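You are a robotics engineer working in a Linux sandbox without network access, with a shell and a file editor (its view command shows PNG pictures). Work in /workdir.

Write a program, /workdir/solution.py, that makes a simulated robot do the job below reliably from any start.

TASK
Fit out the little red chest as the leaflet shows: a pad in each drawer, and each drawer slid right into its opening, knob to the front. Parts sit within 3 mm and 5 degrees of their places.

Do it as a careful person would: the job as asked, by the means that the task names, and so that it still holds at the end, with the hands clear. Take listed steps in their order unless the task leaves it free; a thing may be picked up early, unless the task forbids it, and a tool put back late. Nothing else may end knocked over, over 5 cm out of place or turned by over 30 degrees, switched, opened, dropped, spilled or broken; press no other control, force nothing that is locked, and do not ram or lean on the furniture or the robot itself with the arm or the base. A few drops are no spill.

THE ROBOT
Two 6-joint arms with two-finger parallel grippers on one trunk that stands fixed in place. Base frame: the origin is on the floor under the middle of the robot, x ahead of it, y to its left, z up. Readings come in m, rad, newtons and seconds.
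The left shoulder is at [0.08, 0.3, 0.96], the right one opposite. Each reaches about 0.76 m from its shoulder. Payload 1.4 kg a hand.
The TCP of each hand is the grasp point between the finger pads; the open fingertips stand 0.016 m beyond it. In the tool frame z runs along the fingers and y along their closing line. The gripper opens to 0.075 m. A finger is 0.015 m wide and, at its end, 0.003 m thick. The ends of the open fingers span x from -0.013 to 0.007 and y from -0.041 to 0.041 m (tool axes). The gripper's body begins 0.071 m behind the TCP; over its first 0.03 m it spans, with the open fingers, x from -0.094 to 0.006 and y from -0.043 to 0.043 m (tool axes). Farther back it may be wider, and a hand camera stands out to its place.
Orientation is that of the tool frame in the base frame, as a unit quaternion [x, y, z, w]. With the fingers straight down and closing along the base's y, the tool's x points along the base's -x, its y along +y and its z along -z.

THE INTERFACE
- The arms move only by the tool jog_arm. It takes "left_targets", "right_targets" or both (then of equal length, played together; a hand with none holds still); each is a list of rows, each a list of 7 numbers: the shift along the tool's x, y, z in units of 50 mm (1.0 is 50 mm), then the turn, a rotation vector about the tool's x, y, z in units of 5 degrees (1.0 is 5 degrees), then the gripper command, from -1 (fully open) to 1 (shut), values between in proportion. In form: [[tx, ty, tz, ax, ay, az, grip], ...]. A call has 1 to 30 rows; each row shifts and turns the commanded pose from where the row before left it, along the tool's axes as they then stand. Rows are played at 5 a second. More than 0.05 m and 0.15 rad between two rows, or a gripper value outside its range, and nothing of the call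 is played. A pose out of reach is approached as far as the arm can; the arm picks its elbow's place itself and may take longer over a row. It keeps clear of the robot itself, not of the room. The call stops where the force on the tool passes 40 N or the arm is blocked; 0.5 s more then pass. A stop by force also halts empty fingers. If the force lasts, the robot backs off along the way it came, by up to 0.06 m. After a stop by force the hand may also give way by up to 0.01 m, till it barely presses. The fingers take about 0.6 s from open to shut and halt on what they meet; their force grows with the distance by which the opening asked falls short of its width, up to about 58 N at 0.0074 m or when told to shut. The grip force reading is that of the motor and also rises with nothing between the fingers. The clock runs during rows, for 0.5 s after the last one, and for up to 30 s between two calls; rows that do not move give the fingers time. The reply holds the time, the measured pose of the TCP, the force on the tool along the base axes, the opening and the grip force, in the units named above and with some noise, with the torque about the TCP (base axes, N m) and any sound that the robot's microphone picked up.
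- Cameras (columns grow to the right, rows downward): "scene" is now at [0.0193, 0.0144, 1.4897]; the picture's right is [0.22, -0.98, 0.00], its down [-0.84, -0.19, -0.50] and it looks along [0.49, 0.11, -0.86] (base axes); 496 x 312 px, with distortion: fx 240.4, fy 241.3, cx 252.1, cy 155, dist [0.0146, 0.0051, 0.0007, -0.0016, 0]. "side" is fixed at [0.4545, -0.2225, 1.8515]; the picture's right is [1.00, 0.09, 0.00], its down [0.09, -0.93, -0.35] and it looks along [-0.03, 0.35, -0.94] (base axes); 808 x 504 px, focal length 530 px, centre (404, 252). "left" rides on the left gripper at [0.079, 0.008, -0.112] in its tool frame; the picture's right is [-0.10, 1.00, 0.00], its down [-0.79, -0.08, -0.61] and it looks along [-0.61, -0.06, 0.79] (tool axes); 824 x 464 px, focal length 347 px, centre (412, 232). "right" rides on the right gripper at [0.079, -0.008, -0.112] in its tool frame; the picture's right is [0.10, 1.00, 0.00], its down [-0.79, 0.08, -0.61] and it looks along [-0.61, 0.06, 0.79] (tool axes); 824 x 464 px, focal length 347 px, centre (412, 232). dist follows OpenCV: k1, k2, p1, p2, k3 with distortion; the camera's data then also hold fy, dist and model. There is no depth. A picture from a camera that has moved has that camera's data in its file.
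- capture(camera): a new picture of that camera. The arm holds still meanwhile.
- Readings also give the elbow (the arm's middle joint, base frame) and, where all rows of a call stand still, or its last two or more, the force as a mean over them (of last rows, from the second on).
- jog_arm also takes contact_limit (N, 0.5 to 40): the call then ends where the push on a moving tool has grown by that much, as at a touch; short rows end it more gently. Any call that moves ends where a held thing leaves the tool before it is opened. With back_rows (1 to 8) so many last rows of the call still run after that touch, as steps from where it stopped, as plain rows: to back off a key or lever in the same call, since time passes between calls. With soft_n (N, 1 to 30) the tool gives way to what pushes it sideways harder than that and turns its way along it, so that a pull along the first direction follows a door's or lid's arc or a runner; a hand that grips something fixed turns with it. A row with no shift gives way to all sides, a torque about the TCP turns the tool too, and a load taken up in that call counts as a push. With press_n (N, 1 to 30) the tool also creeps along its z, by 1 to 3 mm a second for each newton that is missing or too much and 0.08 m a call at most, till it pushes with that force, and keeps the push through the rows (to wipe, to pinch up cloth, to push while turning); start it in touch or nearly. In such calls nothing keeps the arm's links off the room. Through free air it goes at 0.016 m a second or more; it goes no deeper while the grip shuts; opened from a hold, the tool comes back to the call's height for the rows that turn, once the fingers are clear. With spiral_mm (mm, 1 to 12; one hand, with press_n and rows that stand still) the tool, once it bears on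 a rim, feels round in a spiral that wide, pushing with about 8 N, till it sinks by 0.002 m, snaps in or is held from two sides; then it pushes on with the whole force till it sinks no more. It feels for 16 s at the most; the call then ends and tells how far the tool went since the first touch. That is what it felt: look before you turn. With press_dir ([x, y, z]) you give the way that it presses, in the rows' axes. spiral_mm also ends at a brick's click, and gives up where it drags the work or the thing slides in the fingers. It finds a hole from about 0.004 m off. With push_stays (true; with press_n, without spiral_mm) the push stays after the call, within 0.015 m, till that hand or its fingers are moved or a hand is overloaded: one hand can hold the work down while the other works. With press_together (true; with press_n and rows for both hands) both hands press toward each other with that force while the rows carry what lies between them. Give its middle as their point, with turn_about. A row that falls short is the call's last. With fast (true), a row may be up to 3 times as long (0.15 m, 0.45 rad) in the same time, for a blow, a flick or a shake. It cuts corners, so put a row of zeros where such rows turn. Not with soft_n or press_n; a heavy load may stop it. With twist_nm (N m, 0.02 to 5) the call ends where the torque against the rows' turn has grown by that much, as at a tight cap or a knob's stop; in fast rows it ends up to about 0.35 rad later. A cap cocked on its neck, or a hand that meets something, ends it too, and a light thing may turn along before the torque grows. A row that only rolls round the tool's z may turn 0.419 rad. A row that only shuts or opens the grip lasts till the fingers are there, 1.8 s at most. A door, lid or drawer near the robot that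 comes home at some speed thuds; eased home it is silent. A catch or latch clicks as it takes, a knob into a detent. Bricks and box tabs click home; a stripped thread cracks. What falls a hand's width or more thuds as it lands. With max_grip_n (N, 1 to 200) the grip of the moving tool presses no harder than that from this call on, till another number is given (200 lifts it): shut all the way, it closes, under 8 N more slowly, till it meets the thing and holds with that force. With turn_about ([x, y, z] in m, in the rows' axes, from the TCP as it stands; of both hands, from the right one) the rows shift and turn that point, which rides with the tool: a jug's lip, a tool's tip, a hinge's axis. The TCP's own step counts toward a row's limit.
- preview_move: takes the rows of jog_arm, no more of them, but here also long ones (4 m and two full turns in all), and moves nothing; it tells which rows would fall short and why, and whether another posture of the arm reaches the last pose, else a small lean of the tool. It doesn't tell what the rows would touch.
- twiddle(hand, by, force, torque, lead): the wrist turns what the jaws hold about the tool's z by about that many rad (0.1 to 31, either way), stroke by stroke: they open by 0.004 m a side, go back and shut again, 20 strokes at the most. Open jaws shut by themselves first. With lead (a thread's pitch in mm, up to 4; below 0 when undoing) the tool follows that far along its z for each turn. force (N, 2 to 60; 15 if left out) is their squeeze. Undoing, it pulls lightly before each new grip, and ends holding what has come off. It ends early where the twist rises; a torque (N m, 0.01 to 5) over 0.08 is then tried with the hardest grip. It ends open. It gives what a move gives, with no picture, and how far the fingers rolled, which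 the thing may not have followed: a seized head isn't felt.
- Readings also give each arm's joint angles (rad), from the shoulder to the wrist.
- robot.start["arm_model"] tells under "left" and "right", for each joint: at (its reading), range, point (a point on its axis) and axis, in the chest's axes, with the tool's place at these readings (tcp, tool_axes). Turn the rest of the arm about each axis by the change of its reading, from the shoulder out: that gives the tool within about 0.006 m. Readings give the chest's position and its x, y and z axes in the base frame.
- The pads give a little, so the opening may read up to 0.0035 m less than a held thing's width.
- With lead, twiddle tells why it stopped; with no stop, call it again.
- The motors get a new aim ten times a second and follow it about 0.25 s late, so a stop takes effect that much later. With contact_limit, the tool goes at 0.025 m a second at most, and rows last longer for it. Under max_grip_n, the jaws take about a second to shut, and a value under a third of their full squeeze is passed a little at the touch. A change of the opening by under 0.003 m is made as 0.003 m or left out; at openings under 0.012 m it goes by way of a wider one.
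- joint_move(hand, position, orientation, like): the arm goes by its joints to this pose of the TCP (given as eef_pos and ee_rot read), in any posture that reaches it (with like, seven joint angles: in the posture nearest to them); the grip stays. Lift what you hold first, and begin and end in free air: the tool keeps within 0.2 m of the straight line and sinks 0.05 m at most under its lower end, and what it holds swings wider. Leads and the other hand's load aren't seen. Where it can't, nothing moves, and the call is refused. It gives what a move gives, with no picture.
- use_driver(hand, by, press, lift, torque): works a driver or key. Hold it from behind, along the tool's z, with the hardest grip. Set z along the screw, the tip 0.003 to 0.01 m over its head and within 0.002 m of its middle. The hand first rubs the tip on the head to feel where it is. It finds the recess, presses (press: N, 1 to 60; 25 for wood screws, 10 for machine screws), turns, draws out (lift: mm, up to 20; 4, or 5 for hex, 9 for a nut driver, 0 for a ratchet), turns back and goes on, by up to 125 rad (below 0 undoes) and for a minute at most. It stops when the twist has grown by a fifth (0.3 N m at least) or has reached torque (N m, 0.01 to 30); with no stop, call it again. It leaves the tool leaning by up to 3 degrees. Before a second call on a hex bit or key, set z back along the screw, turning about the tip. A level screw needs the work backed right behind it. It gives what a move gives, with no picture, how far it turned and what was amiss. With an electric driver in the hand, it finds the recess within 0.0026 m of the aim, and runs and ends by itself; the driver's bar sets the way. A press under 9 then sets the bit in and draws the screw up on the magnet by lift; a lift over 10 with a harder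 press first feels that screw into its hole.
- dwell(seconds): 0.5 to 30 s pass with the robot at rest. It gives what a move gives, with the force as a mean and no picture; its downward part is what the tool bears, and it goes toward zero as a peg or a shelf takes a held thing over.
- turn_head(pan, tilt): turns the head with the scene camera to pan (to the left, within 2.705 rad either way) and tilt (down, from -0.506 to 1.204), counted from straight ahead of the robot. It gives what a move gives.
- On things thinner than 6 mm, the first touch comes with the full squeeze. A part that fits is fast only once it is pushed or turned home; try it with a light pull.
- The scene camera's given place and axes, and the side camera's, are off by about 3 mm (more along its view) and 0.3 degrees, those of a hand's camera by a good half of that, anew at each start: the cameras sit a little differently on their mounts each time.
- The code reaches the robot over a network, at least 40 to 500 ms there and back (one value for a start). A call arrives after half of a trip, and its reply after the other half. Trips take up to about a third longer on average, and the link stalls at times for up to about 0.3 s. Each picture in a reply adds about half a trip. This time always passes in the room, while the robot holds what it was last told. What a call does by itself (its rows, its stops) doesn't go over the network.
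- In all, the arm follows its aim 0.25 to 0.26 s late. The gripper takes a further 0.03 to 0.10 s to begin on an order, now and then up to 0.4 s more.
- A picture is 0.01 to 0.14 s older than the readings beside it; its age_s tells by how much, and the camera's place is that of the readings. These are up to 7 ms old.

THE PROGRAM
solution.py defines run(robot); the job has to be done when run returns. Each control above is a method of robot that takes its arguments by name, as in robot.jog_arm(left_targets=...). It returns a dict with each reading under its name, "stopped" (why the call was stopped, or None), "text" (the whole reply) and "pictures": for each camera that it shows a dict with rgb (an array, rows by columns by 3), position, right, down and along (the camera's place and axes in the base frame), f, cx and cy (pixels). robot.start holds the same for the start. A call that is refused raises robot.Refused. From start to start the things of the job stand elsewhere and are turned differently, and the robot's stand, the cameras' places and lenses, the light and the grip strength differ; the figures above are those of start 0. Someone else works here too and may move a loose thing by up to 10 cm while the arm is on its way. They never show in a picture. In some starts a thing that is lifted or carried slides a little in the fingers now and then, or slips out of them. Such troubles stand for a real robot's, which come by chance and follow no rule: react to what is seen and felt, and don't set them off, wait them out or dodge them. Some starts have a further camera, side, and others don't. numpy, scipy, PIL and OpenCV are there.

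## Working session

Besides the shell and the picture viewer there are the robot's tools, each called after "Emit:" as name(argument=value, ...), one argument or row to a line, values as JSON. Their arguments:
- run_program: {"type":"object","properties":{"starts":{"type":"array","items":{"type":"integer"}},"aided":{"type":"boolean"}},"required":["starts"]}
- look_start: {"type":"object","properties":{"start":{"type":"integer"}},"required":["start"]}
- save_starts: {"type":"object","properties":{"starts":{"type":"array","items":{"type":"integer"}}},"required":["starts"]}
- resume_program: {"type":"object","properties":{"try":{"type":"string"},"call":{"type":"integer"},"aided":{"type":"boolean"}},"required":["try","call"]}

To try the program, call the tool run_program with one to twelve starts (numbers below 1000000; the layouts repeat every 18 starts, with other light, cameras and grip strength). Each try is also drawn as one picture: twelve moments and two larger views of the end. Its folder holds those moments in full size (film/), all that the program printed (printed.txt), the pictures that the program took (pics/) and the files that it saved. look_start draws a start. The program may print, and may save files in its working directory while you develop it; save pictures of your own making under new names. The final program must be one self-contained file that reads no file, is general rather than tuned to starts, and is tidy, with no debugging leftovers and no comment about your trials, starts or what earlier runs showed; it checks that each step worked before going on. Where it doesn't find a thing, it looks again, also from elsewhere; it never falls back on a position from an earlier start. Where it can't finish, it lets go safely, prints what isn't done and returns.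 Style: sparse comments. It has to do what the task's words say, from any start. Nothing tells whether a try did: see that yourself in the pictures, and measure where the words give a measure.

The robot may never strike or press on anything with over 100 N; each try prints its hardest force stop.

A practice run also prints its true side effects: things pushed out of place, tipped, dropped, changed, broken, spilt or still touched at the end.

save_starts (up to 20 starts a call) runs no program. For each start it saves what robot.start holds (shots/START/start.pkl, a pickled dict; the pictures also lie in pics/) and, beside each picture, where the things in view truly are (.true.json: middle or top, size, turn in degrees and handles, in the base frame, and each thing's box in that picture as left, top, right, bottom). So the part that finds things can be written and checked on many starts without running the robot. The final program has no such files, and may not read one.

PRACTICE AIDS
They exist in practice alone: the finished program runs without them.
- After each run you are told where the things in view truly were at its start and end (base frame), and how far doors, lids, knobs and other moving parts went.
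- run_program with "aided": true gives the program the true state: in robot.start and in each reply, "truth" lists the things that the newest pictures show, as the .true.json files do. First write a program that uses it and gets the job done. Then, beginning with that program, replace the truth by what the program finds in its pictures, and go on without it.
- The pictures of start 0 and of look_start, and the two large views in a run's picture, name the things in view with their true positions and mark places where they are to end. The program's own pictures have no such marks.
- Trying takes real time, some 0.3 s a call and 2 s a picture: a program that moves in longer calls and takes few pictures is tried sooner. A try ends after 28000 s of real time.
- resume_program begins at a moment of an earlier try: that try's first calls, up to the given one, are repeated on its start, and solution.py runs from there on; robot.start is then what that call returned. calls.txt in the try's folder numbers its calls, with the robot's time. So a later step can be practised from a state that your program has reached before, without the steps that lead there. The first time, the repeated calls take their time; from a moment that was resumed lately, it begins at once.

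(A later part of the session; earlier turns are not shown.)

```bash
cd /workdir; cat src/g_observer.py src/h_handler.py
```

```text
# ---------------------------------------------------------------- getting about and looking

HEAD = ((0.0, 1.05), (0.55, 1.0), (-0.55, 1.0), (0.0, 0.8))
STANDS = grid(np.arange(-0.04, 0.13, 0.02), (0, -0.04, 0.04, -0.08, 0.08), (0.02, 0.04, 0.06, 0.09, 0.13),
              (0, -0.25, 0.25, -0.5))
SWAYS = np.vstack([grid((0, 0.04, -0.04, 0.08, -0.08, 0.14, -0.14), [0], [0]),
                   grid(np.linspace(-0.21, 0.21, 15), np.linspace(-0.09, 0.09, 7), np.linspace(-0.06, 0.06, 5))])
SWAYS = SWAYS @ np.sin(np.outer((1, 2, 3), np.linspace(0, np.pi, 9)))
MOUTHS = np.vstack([apply(home(cell), grid((-0.012, 0, 0.012), [-0.045], (0.012, 0.02))) for cell in range(4)])
CROSS = np.vstack([grid([0], [FRONT], np.linspace(0.025, 0.08, 8)), grid(np.linspace(-0.05, 0.05, 12), [FRONT], [0.0535])])


class Observer:
    """Keeps the map of the table, and moves the hands through it."""

    def __init__(self, robot):
        self.robot, self.world = robot, World()
        self.arms, self.busy = [Arm(robot, name) for name in SIDE], None
        self.front_known, self.overview = False, None
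        self.random, self.setbacks, self.stuck = np.random.default_rng(0), 0, 0

    def whim(self, shape):
        """Small random costs, so that what has failed isn't tried the same way again."""
        return self.random.uniform(0, 0.12 * min(self.setbacks, 4), shape)

    def space(self, arm, q):
        """Clearance of the arm and its load at each row of joint readings."""
        balls = arm.balls(q, arm.opening)
        if arm.load:
            balls = np.concatenate([balls, placed(arm.forward(q) @ arm.held, outline(arm.load.kind))], -2)
        return np.minimum(self.world.clearance(balls), self.world.headroom(balls))

    def routes(self, arm, goal):
        """Rows of joint readings that lead to the goal: up, across with some sway, and down."""
        ends = arm.forward(np.array([arm.q, goal]))
        chord = (ends[1] - ends[0])[:3, 3] + 0.02 * np.cross(UP, ends[0, :3, 3] - arm.base)
        aside = np.cross(UP, chord) / np.linalg.norm(chord[:2])
        sways, routes = pose(p=SWAYS[..., None] * aside), []
        if arm.load:
            places = sways @ arm.forward(np.linspace(arm.q, goal, 9)) @ arm.held
            places = np.concatenate([np.linspace(places[:, i], places[:, i + 1], 3, axis=1) for i in range(8)], 1)
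            toll = 3 + 10 * self.world.overhang(arm.load.kind, places[:, 1:])
            cost = (gap(places[:, :-1], places[:, 1:])[0] * toll).sum(1)
            sways = sways[np.union1d(np.argsort(cost)[:8], np.arange(7))]
        for height in TABLE + np.array([0.0, 0.06, 0.08, 0.11, 0.14, 0.19, 0.26, 0.34]):
            first, last = arm.nearest(raised(ends, np.maximum(height - ends[:, 2, 3], 0)))
            poses = arm.forward(np.linspace(first, last, 9))
            poses[:, 2, 3] = np.linspace(poses[0, 2, 3], poses[-1, 2, 3], 9)
            routes += [[arm.q, first, *arm.nearest(sway @ poses)[1:-1], last, goal]
                       for sway in (sways if arm.load else sways[:7])]
        return np.array(routes)

    def travel(self, arm, goal):
        """Take the arm to these joint readings by a clear way, with its load kept low and over the bare table."""
        if self.busy not in (None, arm):
            self.park(self.busy)
        self.busy = arm
        routes = self.routes(arm, goal)
        q = np.concatenate([np.linspace(routes[:, i], routes[:, i + 1], 5, axis=1) for i in range(10)], 1)
        space, poses = np.array([self.space(arm, row) for row in q]), arm.forward(q)
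        way, angle = gap(poses[:, :-1], poses[:, 1:])
        wanted = np.minimum(*[space[0, i] + 0.15 * gap(poses, poses[0, i])[0] for i in (0, -1)]).clip(0, 0.028)
        toll = 1 + (np.maximum(wanted - space, 0) / 0.003) ** 2
        if arm.load:
            toll += 20 * (poses[..., 2, 3] - TABLE) + 10 * self.world.overhang(arm.load.kind, poses @ arm.held)
        cost = ((way + 0.05 * angle) * toll[:, 1:]).sum(1)
        cost[space.min(1) < min(0.006, space[0, 0] - 0.002, space[0, -1] - 0.002)] = np.inf
        if cost.min() == np.inf:
            raise Trouble(f"no clear way for the {arm.name} arm")
        for corners in np.split(routes[cost.argmin(), 1:], (1, -1)):
            if abs(corners[-1] - arm.q).max() > 0.02:
                arm.follow(corners, STEADY if arm.load else FAST)

    def park(self, arm):
        self.travel(arm, PARK)
        arm.park()
        self.busy = None

    def head_view(self, pan, tilt):
        self.robot.turn_head(pan=pan, tilt=tilt)
        picture = self.robot.capture(camera="scene")["pictures"]["scene"]
        return View(picture, camera_pose(picture), [BEAM] + (self.busy.solids() if self.busy else []), (0.45, 0))

    def in_view(self, view, thing):
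        """The share of the thing's top that the picture can show."""
        shape = SHAPES[thing.kind]
        points = apply(thing.T, grid(*np.linspace(-shape.half, shape.half, 5).T, [shape.height]))
        clear = cast(view.origin, points - view.origin, self.world.items(thing))[0] > 1
        return np.mean(clear * view.sample(view.open, view.project(points)))

    def review(self, view):
        """Take off the map what the head should see but doesn't."""
        gone = []
        for thing in self.world.things():
            if self.in_view(view, thing) > 0.7 and not askew(thing.T) and not undisturbed(view, self.overview, thing):
                T, support, _ = fit(view, thing, flat(thing.T), self.world.items(thing), LEVEL)
                score = rate(view, thing.kind, np.array([[*T[:2, 3], yaw_of(T)]]), view.open)[0]
                if support + score < 1.1 or apart(T, thing.T, 0.006, 0.07):
                    gone.append(thing)
        for thing in gone:
            thing.lose()

    def missing(self):
        loads = [arm.load for arm in self.arms]
        return [thing for thing in [self.world.chest] + self.world.parts if thing.T is None and thing not in loads]

    def locate(self, view, thing, visible, others, spread):
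        """The thing's pose, if the picture shows it standing on the table."""
        world, spots, found = self.world, self.world.spots(thing), None
        if spread is ROUGH:
            spots = spots[np.linalg.norm(spots - view.origin[:2], axis=1) < 0.3]
        best = {"black": 1.4, "cream": 1.15}.get(thing.kind, 0.85) - 0.08 * min(self.stuck, 4)
        for score, start in search(view, thing.kind, spots, visible, 5):
            T, support, _ = fit(view, thing, start if thing.last is None else facing(start, thing.last), others, spread)
            if world.ground is not None and world.footing(thing.kind, flat(T)[None])[0] == 0:
                score -= 0.4
            sure = spread is LEVEL or min(support, overlap(view, thing.items(T) + others)) > 0.4
            if sure and score + support > best and support > 0.3 * (thing.kind == "cream"):
                best, found = score + support, T
        return found

    def find(self, view, spread):
        """Look in this picture for all that is missing from the map."""
        world = self.world
        for thing in self.missing():
            solids = [corners(other.kind, other.T) for other in world.things()]
            if world.leaflet is not None and thing is not world.chest:
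                solids.append(corners("leaflet", world.leaflet))
            T = self.locate(view, thing, view.open * view.beside(solids), world.items(), spread)
            if T is not None:
                thing.T = flat(T)
                if thing is world.chest and thing.last is not None and gap(T, thing.last)[1] > 0.9:
                    self.front_known = False
                if thing.kind in DRAWERS and knob_lead(view, thing, world.items(thing)) < -0.1:
                    thing.T = turned(thing.T)

    def find_fallen(self, view, thing):
        """Look in this picture from the hand for a part that may have come down on another, or in its drawer."""
        world = self.world
        twins = [corners(*item) for item in world.items() if item[0] == thing.kind]
        thing.T = locate_fallen(view, thing, view.open * view.beside(twins), world.items())
        for drawer, kind in zip(world.drawers, PADS):
            if kind == thing.kind and drawer.T is not None and not drawer.inside:
                middle = apply(inv(drawer.T) @ (thing.last if thing.T is None else thing.T), (0, 0, 0.011))[0]
                if np.all(abs(middle) < ((0.06, 0.08, 1) if thing.T is None else (0.02, 0.03, 0.037))):
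                    if (place := lodging(view, drawer, kind, world.items(drawer, thing))) is not None:
                        drawer.inside = [(kind, place)]
                        return world.parts.remove(thing)

    def seek(self, thing):
        """Look with a hand where the head can't see well: where the thing was, behind the chest, near and far."""
        world = self.world
        spots = [T[:2, 3] * share for T, share in ((thing.last, 1), (world.chest.T, 1.15)) if T is not None]
        for spot in spots + list(grid((0.24, 0.55), (0.2, -0.2))):
            if thing not in self.missing():
                break
            points = grid(*np.linspace(spot - 0.06, spot + 0.06, 5).T, [TABLE + 0.02])
            _, q, arm = self.vantage(np.r_[spot, TABLE + 0.1], np.linspace(-2, 2, 7), points, world.items())
            if q is not None:
                self.travel(arm, q)
                view = arm.look()
                if thing in world.parts and thing.last is not None and spot is spots[0]:
                    self.find_fallen(view, thing)
                self.find(view, ROUGH)

    def glimpse(self, view, thing):
        """The place on the bare table where the picture shows the most of the thing's colour."""
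        known = view.beside([corners(*item, 0.008) for item in self.world.items()])
        shown = cv2.blur(view.likeness(PROBES[thing.kind][0][0]) * view.open * known, (15, 15))
        spots = GROUND[self.world.ground.ravel() > 0.025]
        shown = view.sample(shown, view.project(np.c_[spots, np.full(len(spots), TABLE + 0.02)]))
        return on_table(*spots[shown.argmax()], 0.0)

    def survey(self):
        """Bring the map up to date, looking from elsewhere for what the head doesn't show at once."""
        world = self.world
        for angles in HEAD:
            view = self.head_view(*angles)
            if world.leaflet is None:
                spots = grid(np.arange(0.4, 1.0, 0.025), np.arange(-0.6, 0.6, 0.025))
                found = search(view, "leaflet", spots, view.open, 2)
                world.leaflet = found[0][1] if found and found[0][0] > 0.45 else None
            if angles == HEAD[0]:
                self.review(view)
                overview = view
            self.find(view, LEVEL)
            if not self.missing():
                break
        if world.ground is None:
            self.review(overview)
            if world.things():
                world.map_ground(overview)
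                self.find(overview, LEVEL)
        for thing in self.missing():
            self.seek(thing)
            if thing in self.missing() and world.ground is not None:
                thing.last = self.glimpse(overview, thing)
        self.overview = overview
        for thing in world.things():
            thing.sighted = thing.T
        if self.missing():
            raise NoWay("can't find these parts: " + ", ".join(thing.kind for thing in self.missing()))
        if world.ground is None:
            world.map_ground(overview)
        for thing in world.things():
            world.claim(thing)

    def viewpoint(self, arm, near, points, hidden_by):
        """Cost and joint readings of the place by the tool pose near that best shows these points."""
        back, aside, up, lean = STANDS.T
        steps = apply(rz(np.arctan2(-near[0, 1], near[1, 1])), np.c_[-back, aside, up])
        poses = pose(p=steps) @ near @ ry(-lean)
        q, slack = arm.joints(poses)
        window, clear = arm.window(round(arm.opening, 2))
        local = apply(inv(poses), points)
        shown = 1.5 * window.sample(clear, window.project(local))
        sight = (poses @ arm.mount)[:, :3, 3] - points.mean(0)
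        distance = np.linalg.norm(sight, axis=1)
        cost = 1.5 * distance + (1 + min(self.setbacks, 3)) * np.maximum(0.55 - sight[:, 2] / distance, 0)
        cost += 1.2 * gap(poses, near)[0] + abs(lean) / 4 + self.whim(cost.shape)
        if arm.load:
            cost += 0.12 * self.world.overhang(arm.load.kind, poses @ arm.held) + up
        best = np.argsort(cost - shown.mean(1) + 9 * (slack < 0.04))[:150]
        best = best[(slack[best] > 0.04) & (self.space(arm, q[best]) > 0.014)][:60]
        for i in best:
            eye = (poses[i] @ arm.mount)[:3, 3]
            cost[i] -= np.mean(shown[i] * (cast(eye, points - eye, hidden_by + arm.carried(poses[i]))[0] > 0.99))
        return min(((cost[i], q[i]) for i in best), key=lambda option: option[0], default=(np.inf, None))

    def vantage(self, spot, yaws, points, hidden_by):
        """Cost, joint readings and arm of the best look at the points round a spot, along one of the yaws."""
        nears = pose(p=spot) @ rz(yaws) @ shift(-0.06) @ tool(0, 0.3)
        return min(((*self.viewpoint(arm, near, points, hidden_by), arm) for arm in self.arms for near in nears),
                   key=lambda option: option[0])

    def measure(self, arm, view, thing):
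        """Set the thing's pose, and the arm's offsets, by this picture from the hand."""
        others = self.world.items(thing) + arm.carried(arm.pose)
        twins = [corners(*item) for item in others if item[0] == thing.kind]
        spots = thing.T[:2, 3] + grid(*[np.linspace(-0.11, 0.11, 23)] * 2)
        found = search(view, thing.kind, spots, view.open * view.beside(twins), 2)
        starts = [thing.T] + [facing(T, thing.T) for _, T in found]
        starts += [pose(thing.T[:3, :3], T[:3, 3]) for T in starts[1:2] if gap(T, thing.T)[1] > 0.15]
        T, support, scatter = max((fit(view, thing, T, others, ROUGH) for T in starts), key=lambda f: f[1])
        if support < 0.65:
            T, support, scatter = refit(view, thing, T, others, NEAR, ROUGH)
        expected = not apart(T, thing.T, 0.02, 0.15) and overlap(view, thing.items(T) + others) > 0.25
        if support < (0.28 if expected else 0.45):
            thing.lose()
            if thing in self.world.parts:
                self.find_fallen(view, thing)
            raise Trouble(f"the {thing.kind} part isn't where it was")
        mapped, thing.T = thing.T, arm.learn(T, flat(thing.T), scatter)
        thing.sighted = thing.T
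        view.move(arm.pose @ arm.mount)
        if apart(mapped, thing.T, 0.02, 0.25):
            raise Trouble(f"the {thing.kind} part has moved")

    def inspect(self, arm, thing, near):
        """Measure a thing with the hand close to where it is going to work on it."""
        points = apply(thing.T, SHAPES[thing.kind].edge[::9])
        cost, q = self.viewpoint(arm, near, points, self.world.items(thing))
        if q is None:
            raise Trouble(f"the {arm.name} hand can't get a look at the {thing.kind} part")
        self.travel(arm, q)
        view = arm.look()
        self.measure(arm, view, thing)
        return view

    def find_front(self):
        """Look at one of the chest's long faces from close by, to tell its front from its back."""
        chest, options = self.world.chest, []
        for T in (chest.T, turned(chest.T)):
            yaws = yaw_of(T) + np.pi / 2 + np.array((0, 0.6, -0.6, 1.0, -1.0))
            points = apply(T, np.vstack([MOUTHS + (0, 0.008, 0), SHAPES["chest"].edge[::40]]))
            hidden_by = [("chest", T)] + self.world.items(chest)
            options.append((*self.vantage(apply(T, (0, FRONT, 0.05))[0], yaws, points, hidden_by), T))
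        cost, q, arm, T = min(options, key=lambda option: option[0])
        if q is None:
            raise Trouble("no hand can get a look at the chest")
        self.travel(arm, q)
        view, chest.T = arm.look(), turned(T)
        self.measure(arm, view, chest)
        pixels = [view.project(apply(turned(chest.T), points)) for points in (MOUTHS, CROSS)]
        mouths, cross = (np.log(view.sample(view.rgb, p)[view.sample(view.open, p) > 0.99] + 0.03) for p in pixels)
        if min(len(mouths), len(cross)) < 8:
            raise Trouble("too little of the chest's face is in view")
        contrast = np.median(abs(mouths - np.median(cross, 0)).max(1))
        note('    contrast', contrast, len(mouths), len(cross))
        if contrast > 0.5:
            chest.T = turned(chest.T)
            self.measure(arm, view, chest)
        self.front_known = True


# ---------------------------------------------------------------- handling

class Handler(Observer):
    """The single actions. Each measures first, checks what it did, and raises Trouble if that is amiss."""

    def reach(self, arm, T):
        q, slack = arm.joints(T)
        if slack < 0:
            raise Trouble(f"out of the {arm.name} arm's reach")
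        self.travel(arm, q)

    def holding(self, arm):
        least, most = (0.024, 0.05) if arm.load.kind in PADS else (0.051, 0.059)
        return least < arm.opening < most

    def regard(self, arm, view):
        """Find the load between the fingers anew, as it may have slid."""
        load, others = arm.load.squeezed(arm.opening), self.world.items()
        fits = [refit(view, load, arm.pose @ arm.held, others, GRIPPED, SLIPPED)]
        if fits[0][1] < 0.33:
            fits += [fit(view, load, arm.pose @ ry(swing) @ arm.held, others, SLIPPED) for swing in (0.2, -0.2)]
        T, support, _ = max(fits, key=lambda f: f[1] * len(edge_matches(view, load.items(f[0]) + others, 3)[0]))
        if support < 0.28 or not self.holding(arm):
            raise Trouble(f"the {arm.load.kind} part isn't held as it should be")
        arm.held = inv(arm.pose) @ T

    def release(self, arm, T):
        """Open the fingers; their load is then taken to be at T."""
        thing, arm.load = arm.load, None
        arm.grip(OPENING[thing.kind] - 0.004)
        thing.T = T

    def withdraw(self, arm, height=0.04):
        arm.follow([arm.nearest(raised(arm.pose, height))], SLOW)

    def pick(self, arm, thing, grasp):
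        arm.grip(OPENING[thing.kind])
        view = self.inspect(arm, thing, thing.T @ grasp)
        if thing.kind in DRAWERS and knob_lead(view, thing, self.world.items(thing)) < -0.15:
            thing.T = turned(thing.T)
            raise Trouble(f"the {thing.kind} drawer's knob is at its other end")
        if thing.inside and thing.tamped < 4:
            self.check_pad(view, thing)
        above, at = descent(thing.T @ grasp)
        if self.world.clearance(placed(at, hand_balls(arm.opening)), thing) < 0.001:
            raise Trouble(f"no room for the fingers at the {thing.kind} part")
        self.reach(arm, above)
        arm.settle(above, 0.003)
        arm.line([at], SLOW)
        if gap(arm.pose, at)[0] > 0.009:
            raise Trouble(f"the fingers met something at the {thing.kind} part")
        arm.settle(at, 0.002)
        held = inv(arm.pose) @ thing.T
        arm.grip(0.0)
        arm.load, arm.held = thing, held
        thing.lose()
        if not self.holding(arm):
            self.release(arm, thing.last)
            self.withdraw(arm)
            raise Trouble(f"the fingers missed the {thing.kind} part")
        arm.line([above], SLOW)
        self.regard(arm, arm.look())

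    def put(self, arm, place):
        self.reach(arm, raised(place, 0.03) @ inv(arm.held))
        with contextlib.suppress(Trouble):
            self.regard(arm, arm.look())
        if arm.opening < SHUT:
            raise Trouble(f"the {arm.load.kind} part has slipped out")
        arm.line([raised(place, 0.008) @ inv(arm.held)], SLOW)
        arm.line([raised(place, -0.001) @ inv(arm.held)], CREEP, False)
        self.release(arm, flat(arm.pose @ arm.held))
        self.withdraw(arm)

    def let_go(self, arm):
        """Lower the load where it is, for want of a way to a better place."""
        thing, T = arm.load, arm.pose @ arm.held
        with contextlib.suppress(Trouble):
            arm.follow([arm.nearest(raised(arm.pose, TABLE - corners(thing.kind, T)[:, 2].min()))], CREEP, False)
        self.release(arm, flat(T))
        thing.lose()
        self.withdraw(arm)

    def drag(self, arm, thing, hand, opening, shifts, place):
        """Move a part over the table with the fingertips."""
        arm.grip(opening)
        self.inspect(arm, thing, thing.T @ hand)
        stroke = pose(p=shifts @ flat(thing.T)[:3, :3].T) @ thing.T @ hand
        self.reach(arm, raised(stroke[0], 0.045))
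        arm.settle(raised(stroke[0], 0.04), 0.003)
        arm.line([raised(stroke[0], 0.01)], SLOW)
        arm.snags.append(stroke[0])
        stroke = raised(stroke, -0.008 * (thing.kind in DRAWERS))
        try:
            arm.line(stroke[:1], CREEP, False)
            arm.grip(0.0 if opening > SHUT else SHUT)
            thing.T = place
            arm.line(stroke[1:], 2 * CREEP, False)
        finally:
            arm.grip(opening)
        back = (stroke[0] - stroke[-1])[:3, 3]
        arm.line([pose(p=0.015 * UP + 0.005 * back / np.linalg.norm(back)) @ arm.pose], CREEP, False)
        self.withdraw(arm)

    def topple(self, arm, part, hand):
        """Tip a part that lies on its side back onto its bottom."""
        arm.grip(SHUT)
        way, landing = toppling(part.kind, part.T)
        above, beside, beyond = way @ hand
        self.reach(arm, above)
        arm.line([beside], SLOW)
        part.T, part.last = None, landing
        arm.line([beyond], 2 * CREEP, False)
        self.withdraw(arm)

    def push(self, arm, stroke, style, count):
        """Push the chest at one spot, the fingers following that spot as it turns."""
        chest, hand, lag = self.world.chest, PUSH_HANDS[stroke, style], 0.014 if HOOKED[style] else 0.004
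        arm.grip(SHUT)
        yaw = np.arctan2(*(chest.T[:3, 3] - arm.base)[1::-1])
        self.inspect(arm, chest, pose(p=chest.T[:3, 3]) @ rz(yaw) @ shift(-0.09, 0, 0.07) @ tool(0, 0.3))
        states = chest.T @ pushed(PUSH_TWISTS[stroke], np.linspace(0, count, 4 * count + 1))
        frames = states @ PUSH_FRAMES[stroke]
        self.reach(arm, frames[0] @ shift(-0.016) @ hand)
        arm.line([frames[0] @ shift(-0.002) @ hand], SLOW)
        chest.T = states[len(states) // 2]
        arm.line(frames @ shift(lag) @ hand, 2 * CREEP, False)
        chest.T = states[-1]
        arm.line([frames[-1] @ shift(-0.018) @ hand], SLOW)

    def fill(self, arm, drawer, filling):
        """Set the held pad into the drawer, and see that it lies on the drawer's floor."""
        pad = arm.load
        self.regard(arm, self.inspect(arm, drawer, drawer.T @ filling[0] @ inv(arm.held)))
        self.reach(arm, drawer.T @ filling[0] @ inv(arm.held))
        self.regard(arm, arm.look())
        path = drawer.T @ filling @ inv(arm.held)
        arm.settle(path[0], 0.002)
        arm.line(path[1:2], SLOW)
        arm.settle(path[1], 0.002)
        arm.line(path[2:], CREEP, False)
        self.release(arm, None)
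        for _ in range(4):
            if arm.opening < 0.056:
                arm.grip(0.04)
                arm.line([raised(arm.pose, 0.005)], CREEP, False)
                arm.grip(0.062)
        self.withdraw(arm)
        drawer.inside = [(pad.kind, SEATED)]
        self.world.parts.remove(pad)
        self.check_pad(self.inspect(arm, drawer, path[-1]), drawer)

    def check_pad(self, view, drawer):
        kind = drawer.inside[0][0]
        place = lodging(view, drawer, kind, self.world.items(drawer))
        drawer.inside = [] if place is None else [(kind, place)]
        if place is None:
            self.world.parts.append(Thing(kind, last=drawer.T))
        if not drawer.seated():
            raise Trouble(f"the {drawer.kind} drawer's pad isn't seated")

    def tamp(self, arm, drawer, hand):
        """Stroke a pad that is caught on the rim into its drawer, and press it down."""
        arm.grip(SHUT)
        near = drawer.T @ shift(z=0.05) @ hand
        self.inspect(arm, drawer, near)
        above, *stroke = drawer.T @ tamping(drawer.inside[0][1]) @ hand
        self.reach(arm, above)
        arm.line(stroke, CREEP, False)
        drawer.tamped += 1
        self.withdraw(arm)
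        self.check_pad(self.inspect(arm, drawer, near), drawer)

    def sight(self, arm):
        """Measure the chest and the load in one picture; returns the load's pose in the chest's frame."""
        view, chest = arm.look(), self.world.chest
        T, support, _ = refit(view, chest, chest.T, arm.carried(arm.pose), NEAR, ROUGH)
        if support < 0.22:
            raise Trouble("the chest isn't where it was")
        chest.T = T
        self.regard(arm, view)
        return inv(T) @ arm.pose @ arm.held

    def guide(self, arm, stage):
        """Lead the held drawer through these poses in the chest's frame; returns how far its back is off."""
        arm.line(self.world.chest.T @ stage @ inv(arm.held), CREEP, False)
        return ((self.sight(arm) - stage[-1]) @ (0, 0.045, 0, 1))[:3]

    def slide(self, arm, cell, sliding):
        """Slide the held drawer half way into its cell."""
        world, chest = self.world, self.world.chest
        self.regard(arm, self.inspect(arm, chest, chest.T @ sliding[0] @ inv(arm.held)))
        self.reach(arm, chest.T @ sliding[0] @ inv(arm.held))
        try:
            self.sight(arm)
            arm.line(chest.T @ sliding[1:2] @ inv(arm.held), CREEP, False)
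            arm.settle(chest.T @ sliding[1] @ inv(arm.held))
            self.sight(arm)
            miss = self.guide(arm, sliding[2:-1])
            note('    miss', np.round(miss * 1000, 1))
            if np.linalg.norm(miss) > 0.008:
                self.front_known = cell > 0
                raise Trouble(f"the {arm.load.kind} drawer missed its opening")
            to_go = (sliding[-1] - sliding[-2])[1, 3] - miss[1]
            for _ in range(4):
                if to_go > 0.007 and np.hypot(miss[0], miss[2]) < 0.008:
                    step = min(to_go + 0.002, 0.025)
                    miss = self.guide(arm, sliding[-1:] @ shift(y=step - to_go))
                    to_go -= step + miss[1]
                    note('    miss', np.round(miss * 1000, 1), 'to go %.0f' % (1000 * to_go))
            if to_go > 0.02 or np.hypot(miss[0], miss[2]) > 0.006:
                raise Trouble(f"the {arm.load.kind} drawer jams in its opening")
        except Trouble:
            depth = (inv(sliding[0]) @ inv(chest.T) @ arm.pose @ arm.held)[1, 3]
            arm.line([pose(p=-depth * chest.T[:3, 1]) @ arm.pose], 2 * CREEP, False)
            raise
        self.release(arm, None)
        world.set_in(cell, (home(cell) - sliding[-1])[1, 3] + to_go)
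        arm.line([raised(arm.pose, 0.012), pose(p=0.03 * UP - 0.02 * chest.T[:3, 1]) @ arm.pose], SLOW)

    def gauge(self, arm, near):
        """Measure how far the drawers in the chest stand out."""
        world, chest = self.world, self.world.chest
        view = self.inspect(arm, chest, near)
        for i, drawer in enumerate(world.drawers[:len(world.out)]):
            others = [item for item in chest.items() if item[0] not in (drawer.kind, *PADS)]
            T, support, _ = fit(view, drawer, chest.T @ home(i) @ shift(y=-world.out[i]), others, DRAWN)
            if support > 0.3:
                world.set_in(i, -(inv(chest.T @ home(i)) @ T)[1, 3])
            elif world.out[i] > 0.02 and i == len(world.out) - 1:
                T = self.locate(view, drawer, view.open, others, ROUGH)
                if T is not None and not askew(T):
                    world.take_out(flat(T))
                    raise Trouble(f"the {drawer.kind} drawer has fallen out of its opening")

    def poke(self, arm, cell, style):
        """Push a drawer home by its knob."""
        world, chest = self.world, self.world.chest
        arm.grip(SHUT)
        self.gauge(arm, chest.T @ poking(cell, world.out[cell])[style, 0])
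        start, end = chest.T @ poking(cell, world.out[cell])[style]
        self.reach(arm, start)
        arm.settle(start)
        arm.line([end], 1.5 * CREEP, False)
        world.set_in(cell, min(world.out[cell] / 2, 0.002))
        arm.line([pose(p=-0.025 * chest.T[:3, 1]) @ end], SLOW)
        self.gauge(arm, arm.pose)
```

```bash
cd /workdir; cat src/i_fitter.py
```

```text
# ---------------------------------------------------------------- planning

BLOCKED, FLUSH = 2.5, 0.0015


def cheapest(cost):
    return np.unravel_index(np.argmin(cost), cost.shape)


def bulk(path, opening):
    return placed(path, hand_balls(opening)).reshape(-1, 4)


class Fitter(Handler):
    """Chooses the next action from the map alone, so that it can go on from whatever has happened."""

    def __init__(self, robot):
        super().__init__(robot)
        self.reserved, self.fixed = [], []

    def crowding(self, balls, *but):
        """Cost of each row of balls for the parts that are in its way, or nearly."""
        cost = np.zeros(balls.shape[:-2])
        for thing in self.world.things(*but):
            distance = thing.distance(balls)
            cost += np.where(distance > 0.004, 40 * np.maximum(0.014 - distance, 0),
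                             np.inf if thing in self.fixed else BLOCKED)
        return cost

    def effort(self, paths, opening, *but, margin=0.0):
        """Cost, for each arm, of each path of tool poses; infinite where that arm can't follow it."""
        cost = np.full((2,) + paths.shape[:-3], np.inf)
        margin -= 0.0015 * min(self.stuck, 4)
        for arm, own in zip(self.arms, cost):
            q, slack = arm.joints(paths)
            good = slack.min(-1) > 0.04 + 5 * margin
            if good.any():
                balls = arm.balls(q[good], opening).reshape(good.sum(), -1, 4)
                free = (self.world.room(balls) > 0.007 + margin) & (self.world.headroom(balls) > 0.003)
                strain = 3 * np.maximum(0.22 - slack.min(-1)[good], 0)
                own[good] = np.where(free, strain + self.crowding(balls, *but), np.inf)
            for snag in arm.snags:
                way, angle = gap(paths, snag)
                own += 0.7 * ((way < 0.03) & (angle < 0.2)).any(-1)
        return cost + self.whim(cost.shape)

    def grasping(self, thing, places, margin=0.0):
        """Cost of each grasp of the thing at each place, for each arm."""
        paths = descent(places[:, None] @ GRASPS[thing.kind])
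        return GRASP_COSTS + self.effort(paths, OPENING[thing.kind], thing, margin=margin)

    def spacing(self, thing, places, solids):
        """Distance of the thing at each place from these balls, seen from above."""
        points = apply(places, grid(*np.linspace(-SHAPES[thing.kind].half, SHAPES[thing.kind].half, 4).T, [0]))
        balls = np.vstack([np.zeros((1, 4)), *solids])
        balls = balls[balls[:, 2] - balls[:, 3] < TABLE + 0.045]
        distance, index = cKDTree(balls[:, :2]).query(points[..., :2])
        return (distance - balls[index, 3]).min(-1)

    def berths(self, thing, places):
        """Cost of leaving the thing at each place."""
        world = self.world
        others = [placed(other.T, outline(other.kind)) for other in world.things(thing)]
        space = np.minimum(self.spacing(thing, places, others + self.reserved[-1:]), world.footing(thing.kind, places))
        good = (space > 0.02) & (world.room(placed(places, outline(thing.kind))) > 0.035)
        unwelcome = self.spacing(thing, places, self.reserved) < 0.025
        return np.where(good, 15 * np.maximum(0.045 - space, 0) + 1.2 * unwelcome, np.inf)

    def places(self, thing):
        places = grid(np.arange(0.24, 0.64, 0.035), np.arange(-0.5, 0.5, 0.035), np.arange(12) * np.pi / 6)
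        places = on_table(*(places + self.random.uniform(-0.5, 0.5, places.shape) * (0.02, 0.02, 0.5)).T)
        return places[self.berths(thing, places) < np.inf]

    def dragging(self, thing):
        """Rows of drags: the place it leads to, what it sweeps, hand poses, opening, shifts, and cost by arm and pose."""
        rows, rim = [], outline(thing.kind)
        # A part that already touches another may slide along it.
        rim = rim - (0, 0, 0, np.clip(0.006 - self.world.clearance(placed(thing.T, rim), thing), 0, 0.0065))
        for hands, opening, shifts, moves in gestures(thing.kind, bool(thing.inside)):
            steps = np.concatenate([shifts[:, :1] + 0.045 * UP, shifts], 1)
            awkward = 0.3 * (1 + hands[:, 2, 2]) + 0.4 * bool(rows)
            awkward += 8 * abs(hands[:, 1, 3] + 0.016 * hands[:, 1, 2]) + (opening > SHUT) * (1 - abs(hands[:, 0, 1])) * 4
            first = self.effort(thing.T @ pose(p=steps[0, :2]) @ hands[:, None], opening, thing) + awkward
            best = np.argsort(first)[:, :12].ravel()
            paths = thing.T @ pose(p=steps)[:, None] @ hands[best, None]
            costs = (self.effort(paths, opening, thing) + awkward[best]).transpose(1, 0, 2)
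            for place, way, cost in zip(thing.T @ moves, shifts, costs):
                if cost.min() < np.inf:
                    swept = placed(np.linspace(thing.T, place, 9)[1:], rim).reshape(-1, 4)
                    cost += self.crowding(swept, thing) + 6 * gap(place, thing.T)[0]
                    if self.world.room(swept) > 0.004:
                        rows.append((place, swept, hands[best], opening, way, cost))
        return rows

    def remoteness(self, thing, places):
        """Cost of places from which the thing has to be dragged further; infinite if they gain nothing."""
        places = np.concatenate([thing.T[None], places])
        hands, opening, *_ = gestures(thing.kind, bool(thing.inside))[0]
        far = 20 * np.hypot(places[:, 0, 3] - 0.4, np.maximum(abs(places[:, 1, 3]) - 0.3, 0))
        cost = far + self.effort(descent(places[:, None] @ hands), opening, thing).min((0, 2))
        cost[self.world.footing(thing.kind, places) < 0.005] = np.inf
        gains = (cost < cost[0] - 0.08 * max(4 - self.stuck, 0)) & (far < far[0] + 0.3)
        return np.where(gains, cost, np.inf)[1:]

    def remote(self):
        """The parts that can't be grasped where they are."""
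        return [part for part in self.world.parts if self.grasping(part, part.T[None]).min() == np.inf]

    def make_room(self, balls, *but):
        """Move one part out of the way of these balls; returns whether there was one."""
        self.reserved.append(balls)
        parts = [part for part in self.world.things(self.world.chest, *but) if part.distance(balls) <= 0.004]
        if parts:
            self.fixed += but
            self.bring(parts[self.random.integers(len(parts)) if self.stuck else 0], rest=lambda grasps: 0.0)
        return bool(parts)

    def bring(self, thing, goal=np.inf, rest=lambda grasps: np.inf):
        """Take the next step towards holding the thing by a grasp that the goal allows, or leaving it at rest.

        goal is the cost of going on with each arm and grasp; rest gives that of each place.
        Returns the arm and the grasp's number once the thing is held in such a way.
        """
        now = self.grasping(thing, thing.T[None])[:, 0]
        holding, places = np.broadcast_to(goal, now.shape), None
        if (now + goal).min() > 1.3:
            drags = [] if askew(thing.T) else self.dragging(thing)
            places = np.array([drag[0] for drag in drags] + list(self.places(thing)))
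            grasps = self.grasping(thing, places, 0.005)
            grasps[grasps >= BLOCKED] = np.inf
            berths = self.berths(thing, places) + 1.5 * gap(places, thing.T)[0]
            for _ in range(3):
                lying = berths + np.minimum(rest(grasps), 1 + (grasps + holding[:, None]).min((0, 2)))
                holding = np.minimum(goal, (grasps + lying[:, None]).min(1))
            costs = np.array([drag[-1].min() for drag in drags]) + 1.5
            onward = lying[:len(drags)]
            if drags and min(onward.min(), (now + holding).min()) == np.inf:
                onward = self.remoteness(thing, places[:len(drags)])
            if drags and (costs + onward).min() < (now + holding).min():
                place, swept, hands, opening, shifts, cost = drags[np.argmin(costs + onward)]
                a, h = cheapest(cost)
                if not self.make_room(np.vstack([swept, bulk(thing.T @ pose(p=shifts) @ hands[h], opening)]), thing):
                    self.drag(self.arms[a], thing, hands[h], opening, shifts, place)
                return None
        a, g = cheapest(now + holding)
        if (now + holding)[a, g] == np.inf:
            raise NoWay(f"no way to handle the {thing.kind} part")
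        grasp = GRASPS[thing.kind][g]
        if self.make_room(bulk(descent(thing.T @ grasp), OPENING[thing.kind]), thing):
            return None
        self.pick(self.arms[a], thing, grasp)
        if holding[a, g] == np.broadcast_to(goal, now.shape)[a, g]:
            return a, g
        self.put(self.arms[a], places[np.argmin(grasps[a, :, g] + lying)])
        return None

    def supply(self, cell):
        """Work towards a pad in this cell's drawer."""
        drawer = self.world.drawers[cell]
        rivals = [other for other, kind in zip(self.world.drawers, PADS) if kind == PADS[cell] and not other.inside]
        pads = sorted((part for part in self.world.parts if part.kind == PADS[cell]),
                      key=lambda pad: sum(gap(pad.T, other.T)[0] * (1 if other is drawer else -1) for other in rivals))
        paths = drawer.T @ FILLINGS[:, [0, 1, 3]] @ GRASPS[PADS[cell]][:, None, None]
        for pad in pads:
            cost = self.effort(paths, 0.06, drawer, pad)
            with contextlib.suppress(NoWay):
                if cost.min() > 0.7:
                    self.bring(drawer, rest=lambda grasps: 3 * np.sort(grasps, 2)[..., :4].mean(2).min(0))
                elif held := self.bring(pad, np.where(cost < BLOCKED, cost, np.inf).min(2)):
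                    self.fill(self.arms[held[0]], drawer, FILLINGS[cost[held].argmin()])
                return
        raise NoWay(f"no way to get a pad into the {drawer.kind} drawer")

    def seat(self, drawer):
        hands = pointing(*grid(np.arange(12) * np.pi / 6, (0.2, 0.45, 0.7), (0, 1.57, -1.57)).T)
        paths = drawer.T @ tamping(drawer.inside[0][1]) @ hands[:, None]
        cost = self.effort(paths, SHUT, drawer) + hands[:, 2, 2]
        a, h = cheapest(cost)
        if not self.make_room(bulk(paths[h], SHUT), drawer):
            self.tamp(self.arms[a], drawer, hands[h])

    def level(self, part):
        """Work towards a fallen part lying flat: tip it back, lift it off, or take away what it leans on."""
        if abs(part.T[2, 0]) > 0.85:
            way, landing = toppling(part.kind, part.T)
            paths, swept = way @ TOPPLE_HANDS[:, None], placed(landing, outline(part.kind))
            cost = self.effort(paths, SHUT, part) + TOPPLE_HANDS[:, 2, 2]
            a, h = cheapest(cost)
            if cost[a, h] < np.inf:
                if not self.make_room(np.vstack([swept, bulk(paths[h], SHUT)]), part):
                    self.topple(self.arms[a], part, TOPPLE_HANDS[h])
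                return
        if self.grasping(part, part.T[None]).min() < BLOCKED:
            self.bring(part, rest=lambda grasps: 0.0)
        elif not self.make_room(placed(part.T, outline(part.kind) + (0, 0, 0, 0.006)), part):
            part.lose()
            raise NoWay(f"no way to lift the {part.kind} part")

    def access(self, chests, cell, margin=0.0):
        """Cost of sliding this cell's drawer into the chest at these poses, by arm, pose, grasp and side."""
        world = self.world
        ways = chests[:, None, None] @ SLIDINGS[cell][:, [0, 4, -1]]
        paths = ways[:, None] @ GRASPS["teal"][:SLIDING_GRASPS, None, None]
        but = world.chest, world.drawers[cell]
        cost = self.effort(paths, 0.068, *but, margin=margin)
        pokes = self.effort(chests[:, None, None] @ poking(cell, 0.04), SHUT, *world.things(), margin=margin)
        return cost + pokes.min((0, 2))[:, None, None]

    def corridor(self, chest):
        return placed(chest, grid(np.linspace(-0.07, 0.07, 8), np.linspace(-0.18, -0.05, 8), [0.02], [0.01]))

    def turn_chest(self, cell):
        """Search for pushes after which the chest's front can be reached, and make the first."""
        world, chest = self.world, self.world.chest
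        parts, verge = world.things(chest), np.clip(world.footing("chest", chest.T[None])[0] / 2, 0.001, 0.015)
        remote = self.remote()

        def final(states, margin):
            """Cost of the chest staying at these poses."""
            cost = np.max([self.access(states, c, margin).min((0, 2, 3)) for c in range(cell, 4)], 0)
            hindrance = sum(np.maximum(0.36 - gap(states, part.T)[0], 0) for part in remote)
            return np.minimum(cost, 1.5) + np.where(cost < np.inf, 15 * hindrance, np.inf)

        def standing(states):
            return (world.footing("chest", states) > verge) & (world.room(placed(states, outline("chest"))) > 0.012)

        def hit(balls):
            return np.array([part.distance(balls) <= 0.004 for part in parts], bool)

        goals = on_table(*grid(np.arange(0.26, 0.64, 0.03), np.arange(-0.4, 0.4, 0.03), np.arange(24) * np.pi / 12).T)
        goals = goals[standing(goals)]
        entries = goals[:, None] @ np.array([SLIDINGS[c, 0, i] for c in (0, 3) for i in (0, -1)]) @ GRASPS["teal"][0]
        goals = goals[np.any([arm.joints(entries)[1].min(1) > 0.1 for arm in self.arms], 0)]
        goals = goals[world.room(self.corridor(goals)) > 0.035]
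        if not len(goals):
            raise NoWay("no place for the chest")
        goals = cKDTree(np.c_[goals[:, :2, 3] / 0.035, goals[:, :2, 0] / 0.35])

        moves = pushed(PUSH_TWISTS, 1.0)
        hands = np.stack([PUSH_FRAMES @ shift(-0.016), moves @ PUSH_FRAMES], 1)[:, None] @ PUSH_HANDS[:, :, None]
        beam, best = [(0.0, chest.T, [], np.zeros(len(parts), bool))], (np.inf, None)
        for _ in range(18):
            grown = []
            for cost, state, plan, moved in beam:
                after = state @ moves
                efforts = PUSH_COSTS + self.effort(state @ hands, SHUT, *world.things(), margin=0.004)
                for stroke in np.flatnonzero(standing(after) & (efforts.min((0, 2)) < np.inf)):
                    a, h = cheapest(efforts[:, stroke])
                    going_on = bool(plan) and plan[-1][0] == stroke and efforts[plan[-1][1], stroke, plan[-1][2]] < 1
                    a, h = plan[-1][1:3] if going_on else (a, h)
                    balls = np.vstack([bulk(state @ hands[stroke, h], SHUT),
                                       placed(after[stroke], outline("chest") + (0, 0, 0, 0.006))])
                    now = moved | hit(balls)
                    price = (0.4 if going_on else 1.0) + efforts[a, stroke, h] + 1.2 * (now.sum() - moved.sum())
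                    price += 15 * max(min(np.hypot(*(after[stroke, :3, 3] - arm.base)[:2]) for arm in self.arms) - 0.5, 0)
                    grown.append((cost + price, after[stroke], plan + [(stroke, a, h, balls)], now))
            if not grown:
                break
            states = np.array([node[1] for node in grown])
            costs = np.array([node[0] for node in grown])
            to_go = goals.query(np.c_[states[:, :2, 3] / 0.035, states[:, :2, 0] / 0.35])[0]
            for i in [i for i in np.argsort(costs) if to_go[i] < 0.8 and costs[i] < best[0]][:25]:
                total = costs[i] + 2 * final(states[i, None], 0.008)[0]
                if total < best[0]:
                    best = total, grown[i]
            beam, taken = [], set()
            for i in np.argsort(costs + 0.9 * to_go):
                key = tuple(np.round(np.r_[states[i, :2, 3] / 0.02, yaw_of(states[i]) / 0.2]))
                if key not in taken and len(beam) < 14 and costs[i] + 0.4 * to_go[i] + 0.4 < best[0]:
                    beam.append(grown[i])
                    taken.add(key)
        if best[1] is None:
            raise NoWay("no way to push the chest round")
        _, state, plan, _ = best[1]
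        count = 1 + (len(plan) > 1 and plan[1][:3] == plan[0][:3])
        self.reserved += [np.vstack([self.corridor(state)] + [step[3] for step in plan])]
        if not self.make_room(np.vstack([step[3] for step in plan[:count]])):
            stroke, a, h, _ = plan[0]
            self.push(self.arms[a], stroke, h, count)

    def fetch(self):
        """Bring in a part that lies out of reach, before the chest comes to stand in the way."""
        before = self.stuck
        for part, stuck in itertools.product(self.remote(), (before, 2)):
            self.stuck = stuck
            with contextlib.suppress(NoWay):
                self.bring(part, rest=lambda grasps: 3 * grasps.min((0, 2)))
                return True
        self.stuck = before
        return False

    def install(self, cell):
        """Work towards this cell's drawer being in the chest."""
        world, chest, drawer = self.world, self.world.chest, self.world.drawers[cell]
        cost = self.access(chest.T[None], cell)[:, 0]
        if cost.min() == np.inf:
            return self.fetch() or self.turn_chest(cell)
        self.reserved.append(self.corridor(chest.T))
        a, g, side = cheapest(cost)
        way = chest.T @ SLIDINGS[cell, side]
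        if self.make_room(np.vstack([bulk(way @ GRASPS[drawer.kind][g], 0.068),
                                     *placed(way, outline(drawer.kind) + (0, 0, 0, 0.006))]), drawer):
            return
        goal = np.full((2, len(GRASP_COSTS)), np.inf)
        goal[:, :SLIDING_GRASPS] = np.where(cost < BLOCKED, cost, np.inf).min(2)
        if held := self.bring(drawer, goal):
            self.slide(self.arms[held[0]], cell, SLIDINGS[cell, cost[held].argmin()])

    def close(self, cell):
        world = self.world
        paths = world.chest.T @ poking(cell, world.out[cell])
        cost = self.effort(paths, SHUT, world.chest)
        a, style = cheapest(cost)
        if cost.min() == np.inf:
            self.turn_chest(cell)
        elif not self.make_room(bulk(paths[style], SHUT)):
            self.poke(self.arms[a], cell, style)

    def advance(self):
        """Do the next thing that the job needs; returns False when nothing is left."""
        world, cell = self.world, len(self.world.out)
        self.reserved, self.fixed = [], [world.chest]
        if fallen := [part for part in world.parts if askew(part.T)]:
            self.level(fallen[0])
        elif world.out and max(world.out) > FLUSH:
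            self.close(int(np.argmax(world.out)))
        elif cell == 4:
            return False
        elif not self.front_known:
            self.find_front()
        elif self.stuck > 4 and self.stuck % 2:
            self.turn_chest(cell)
        elif not world.drawers[cell].inside:
            if self.access(world.chest.T[None], cell).min() < np.inf:
                self.reserved.append(self.corridor(world.chest.T))
            self.reserved.append(np.zeros((0, 4)))
            self.supply(cell)
        elif not world.drawers[cell].seated():
            self.seat(world.drawers[cell])
        else:
            self.install(cell)
        return True

    def set_down(self, arm):
        """Put the load on a free spot nearby, away from whatever has gone missing."""
        world, thing = self.world, arm.load
        view = self.head_view(*HEAD[0])
        self.review(view)
        self.find(view, LEVEL)
        self.reserved = [np.array([[*lost.last[:3, 3], 0.14] for lost in self.missing()]).reshape(-1, 4)]
        places = np.concatenate([[flat(thing.last), flat(arm.pose @ arm.held)], self.places(thing)])
        cost = self.effort(descent(places @ inv(arm.held)), OPENING[thing.kind])[self.arms.index(arm)]
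        cost += self.berths(thing, places).clip(0, 9) + 3 * gap(places, arm.pose @ arm.held)[0]
        for i in np.argsort(cost)[:3]:
            if cost[i] < np.inf and arm.load and not arm.empty():
                with contextlib.suppress(Trouble):
                    self.put(arm, places[i])
        if arm.load:
            self.let_go(arm)

    def free_hands(self):
        """Let go safely of whatever is held, and park the arms."""
        arm, load = self.busy, self.busy and self.busy.load
        if arm:
            if load and not arm.empty():
                self.withdraw(arm, 0.02)
                self.set_down(arm)
            if self.missing() or self.setbacks > 1:
                self.withdraw(arm, max(TABLE + 0.14 - arm.pose[2, 3], 0.02))
        for arm in self.arms:
            if arm is self.busy or abs(arm.q - PARK).max() > 0.2:
                self.park(arm)
        if load in self.missing():
            self.seek(load)
            self.free_hands()

    def work(self):
        troubles = 0
        for _ in range(200):
            try:
                self.free_hands()
                if troubles > 40:
                    return
                self.survey()
                if not self.advance():
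                    return
                self.setbacks, self.stuck = max(self.setbacks - 1, 0), 0
            except (Trouble, ValueError, self.robot.Refused) as trouble:
                print("Looking again:", trouble)
                troubles += 1
                self.setbacks += 1
                self.stuck += isinstance(trouble, NoWay)
                if troubles > 44:
                    return

    def left_undone(self):
        world = self.world
        for cell, drawer in enumerate(world.drawers):
            if not drawer.seated():
                yield f"no pad is seated in the {drawer.kind} drawer"
            if cell >= len(world.out) or world.out[cell] > FLUSH:
                yield f"the {drawer.kind} drawer isn't home in its opening"


def run(robot):
    fitter = Fitter(robot)
    fitter.work()
    with contextlib.suppress(Trouble, ValueError, robot.Refused):
        fitter.free_hands()
    undone = "; ".join(fitter.left_undone())
    print(f"Not done: {undone}" if undone else "Each drawer has its pad and is home")
```

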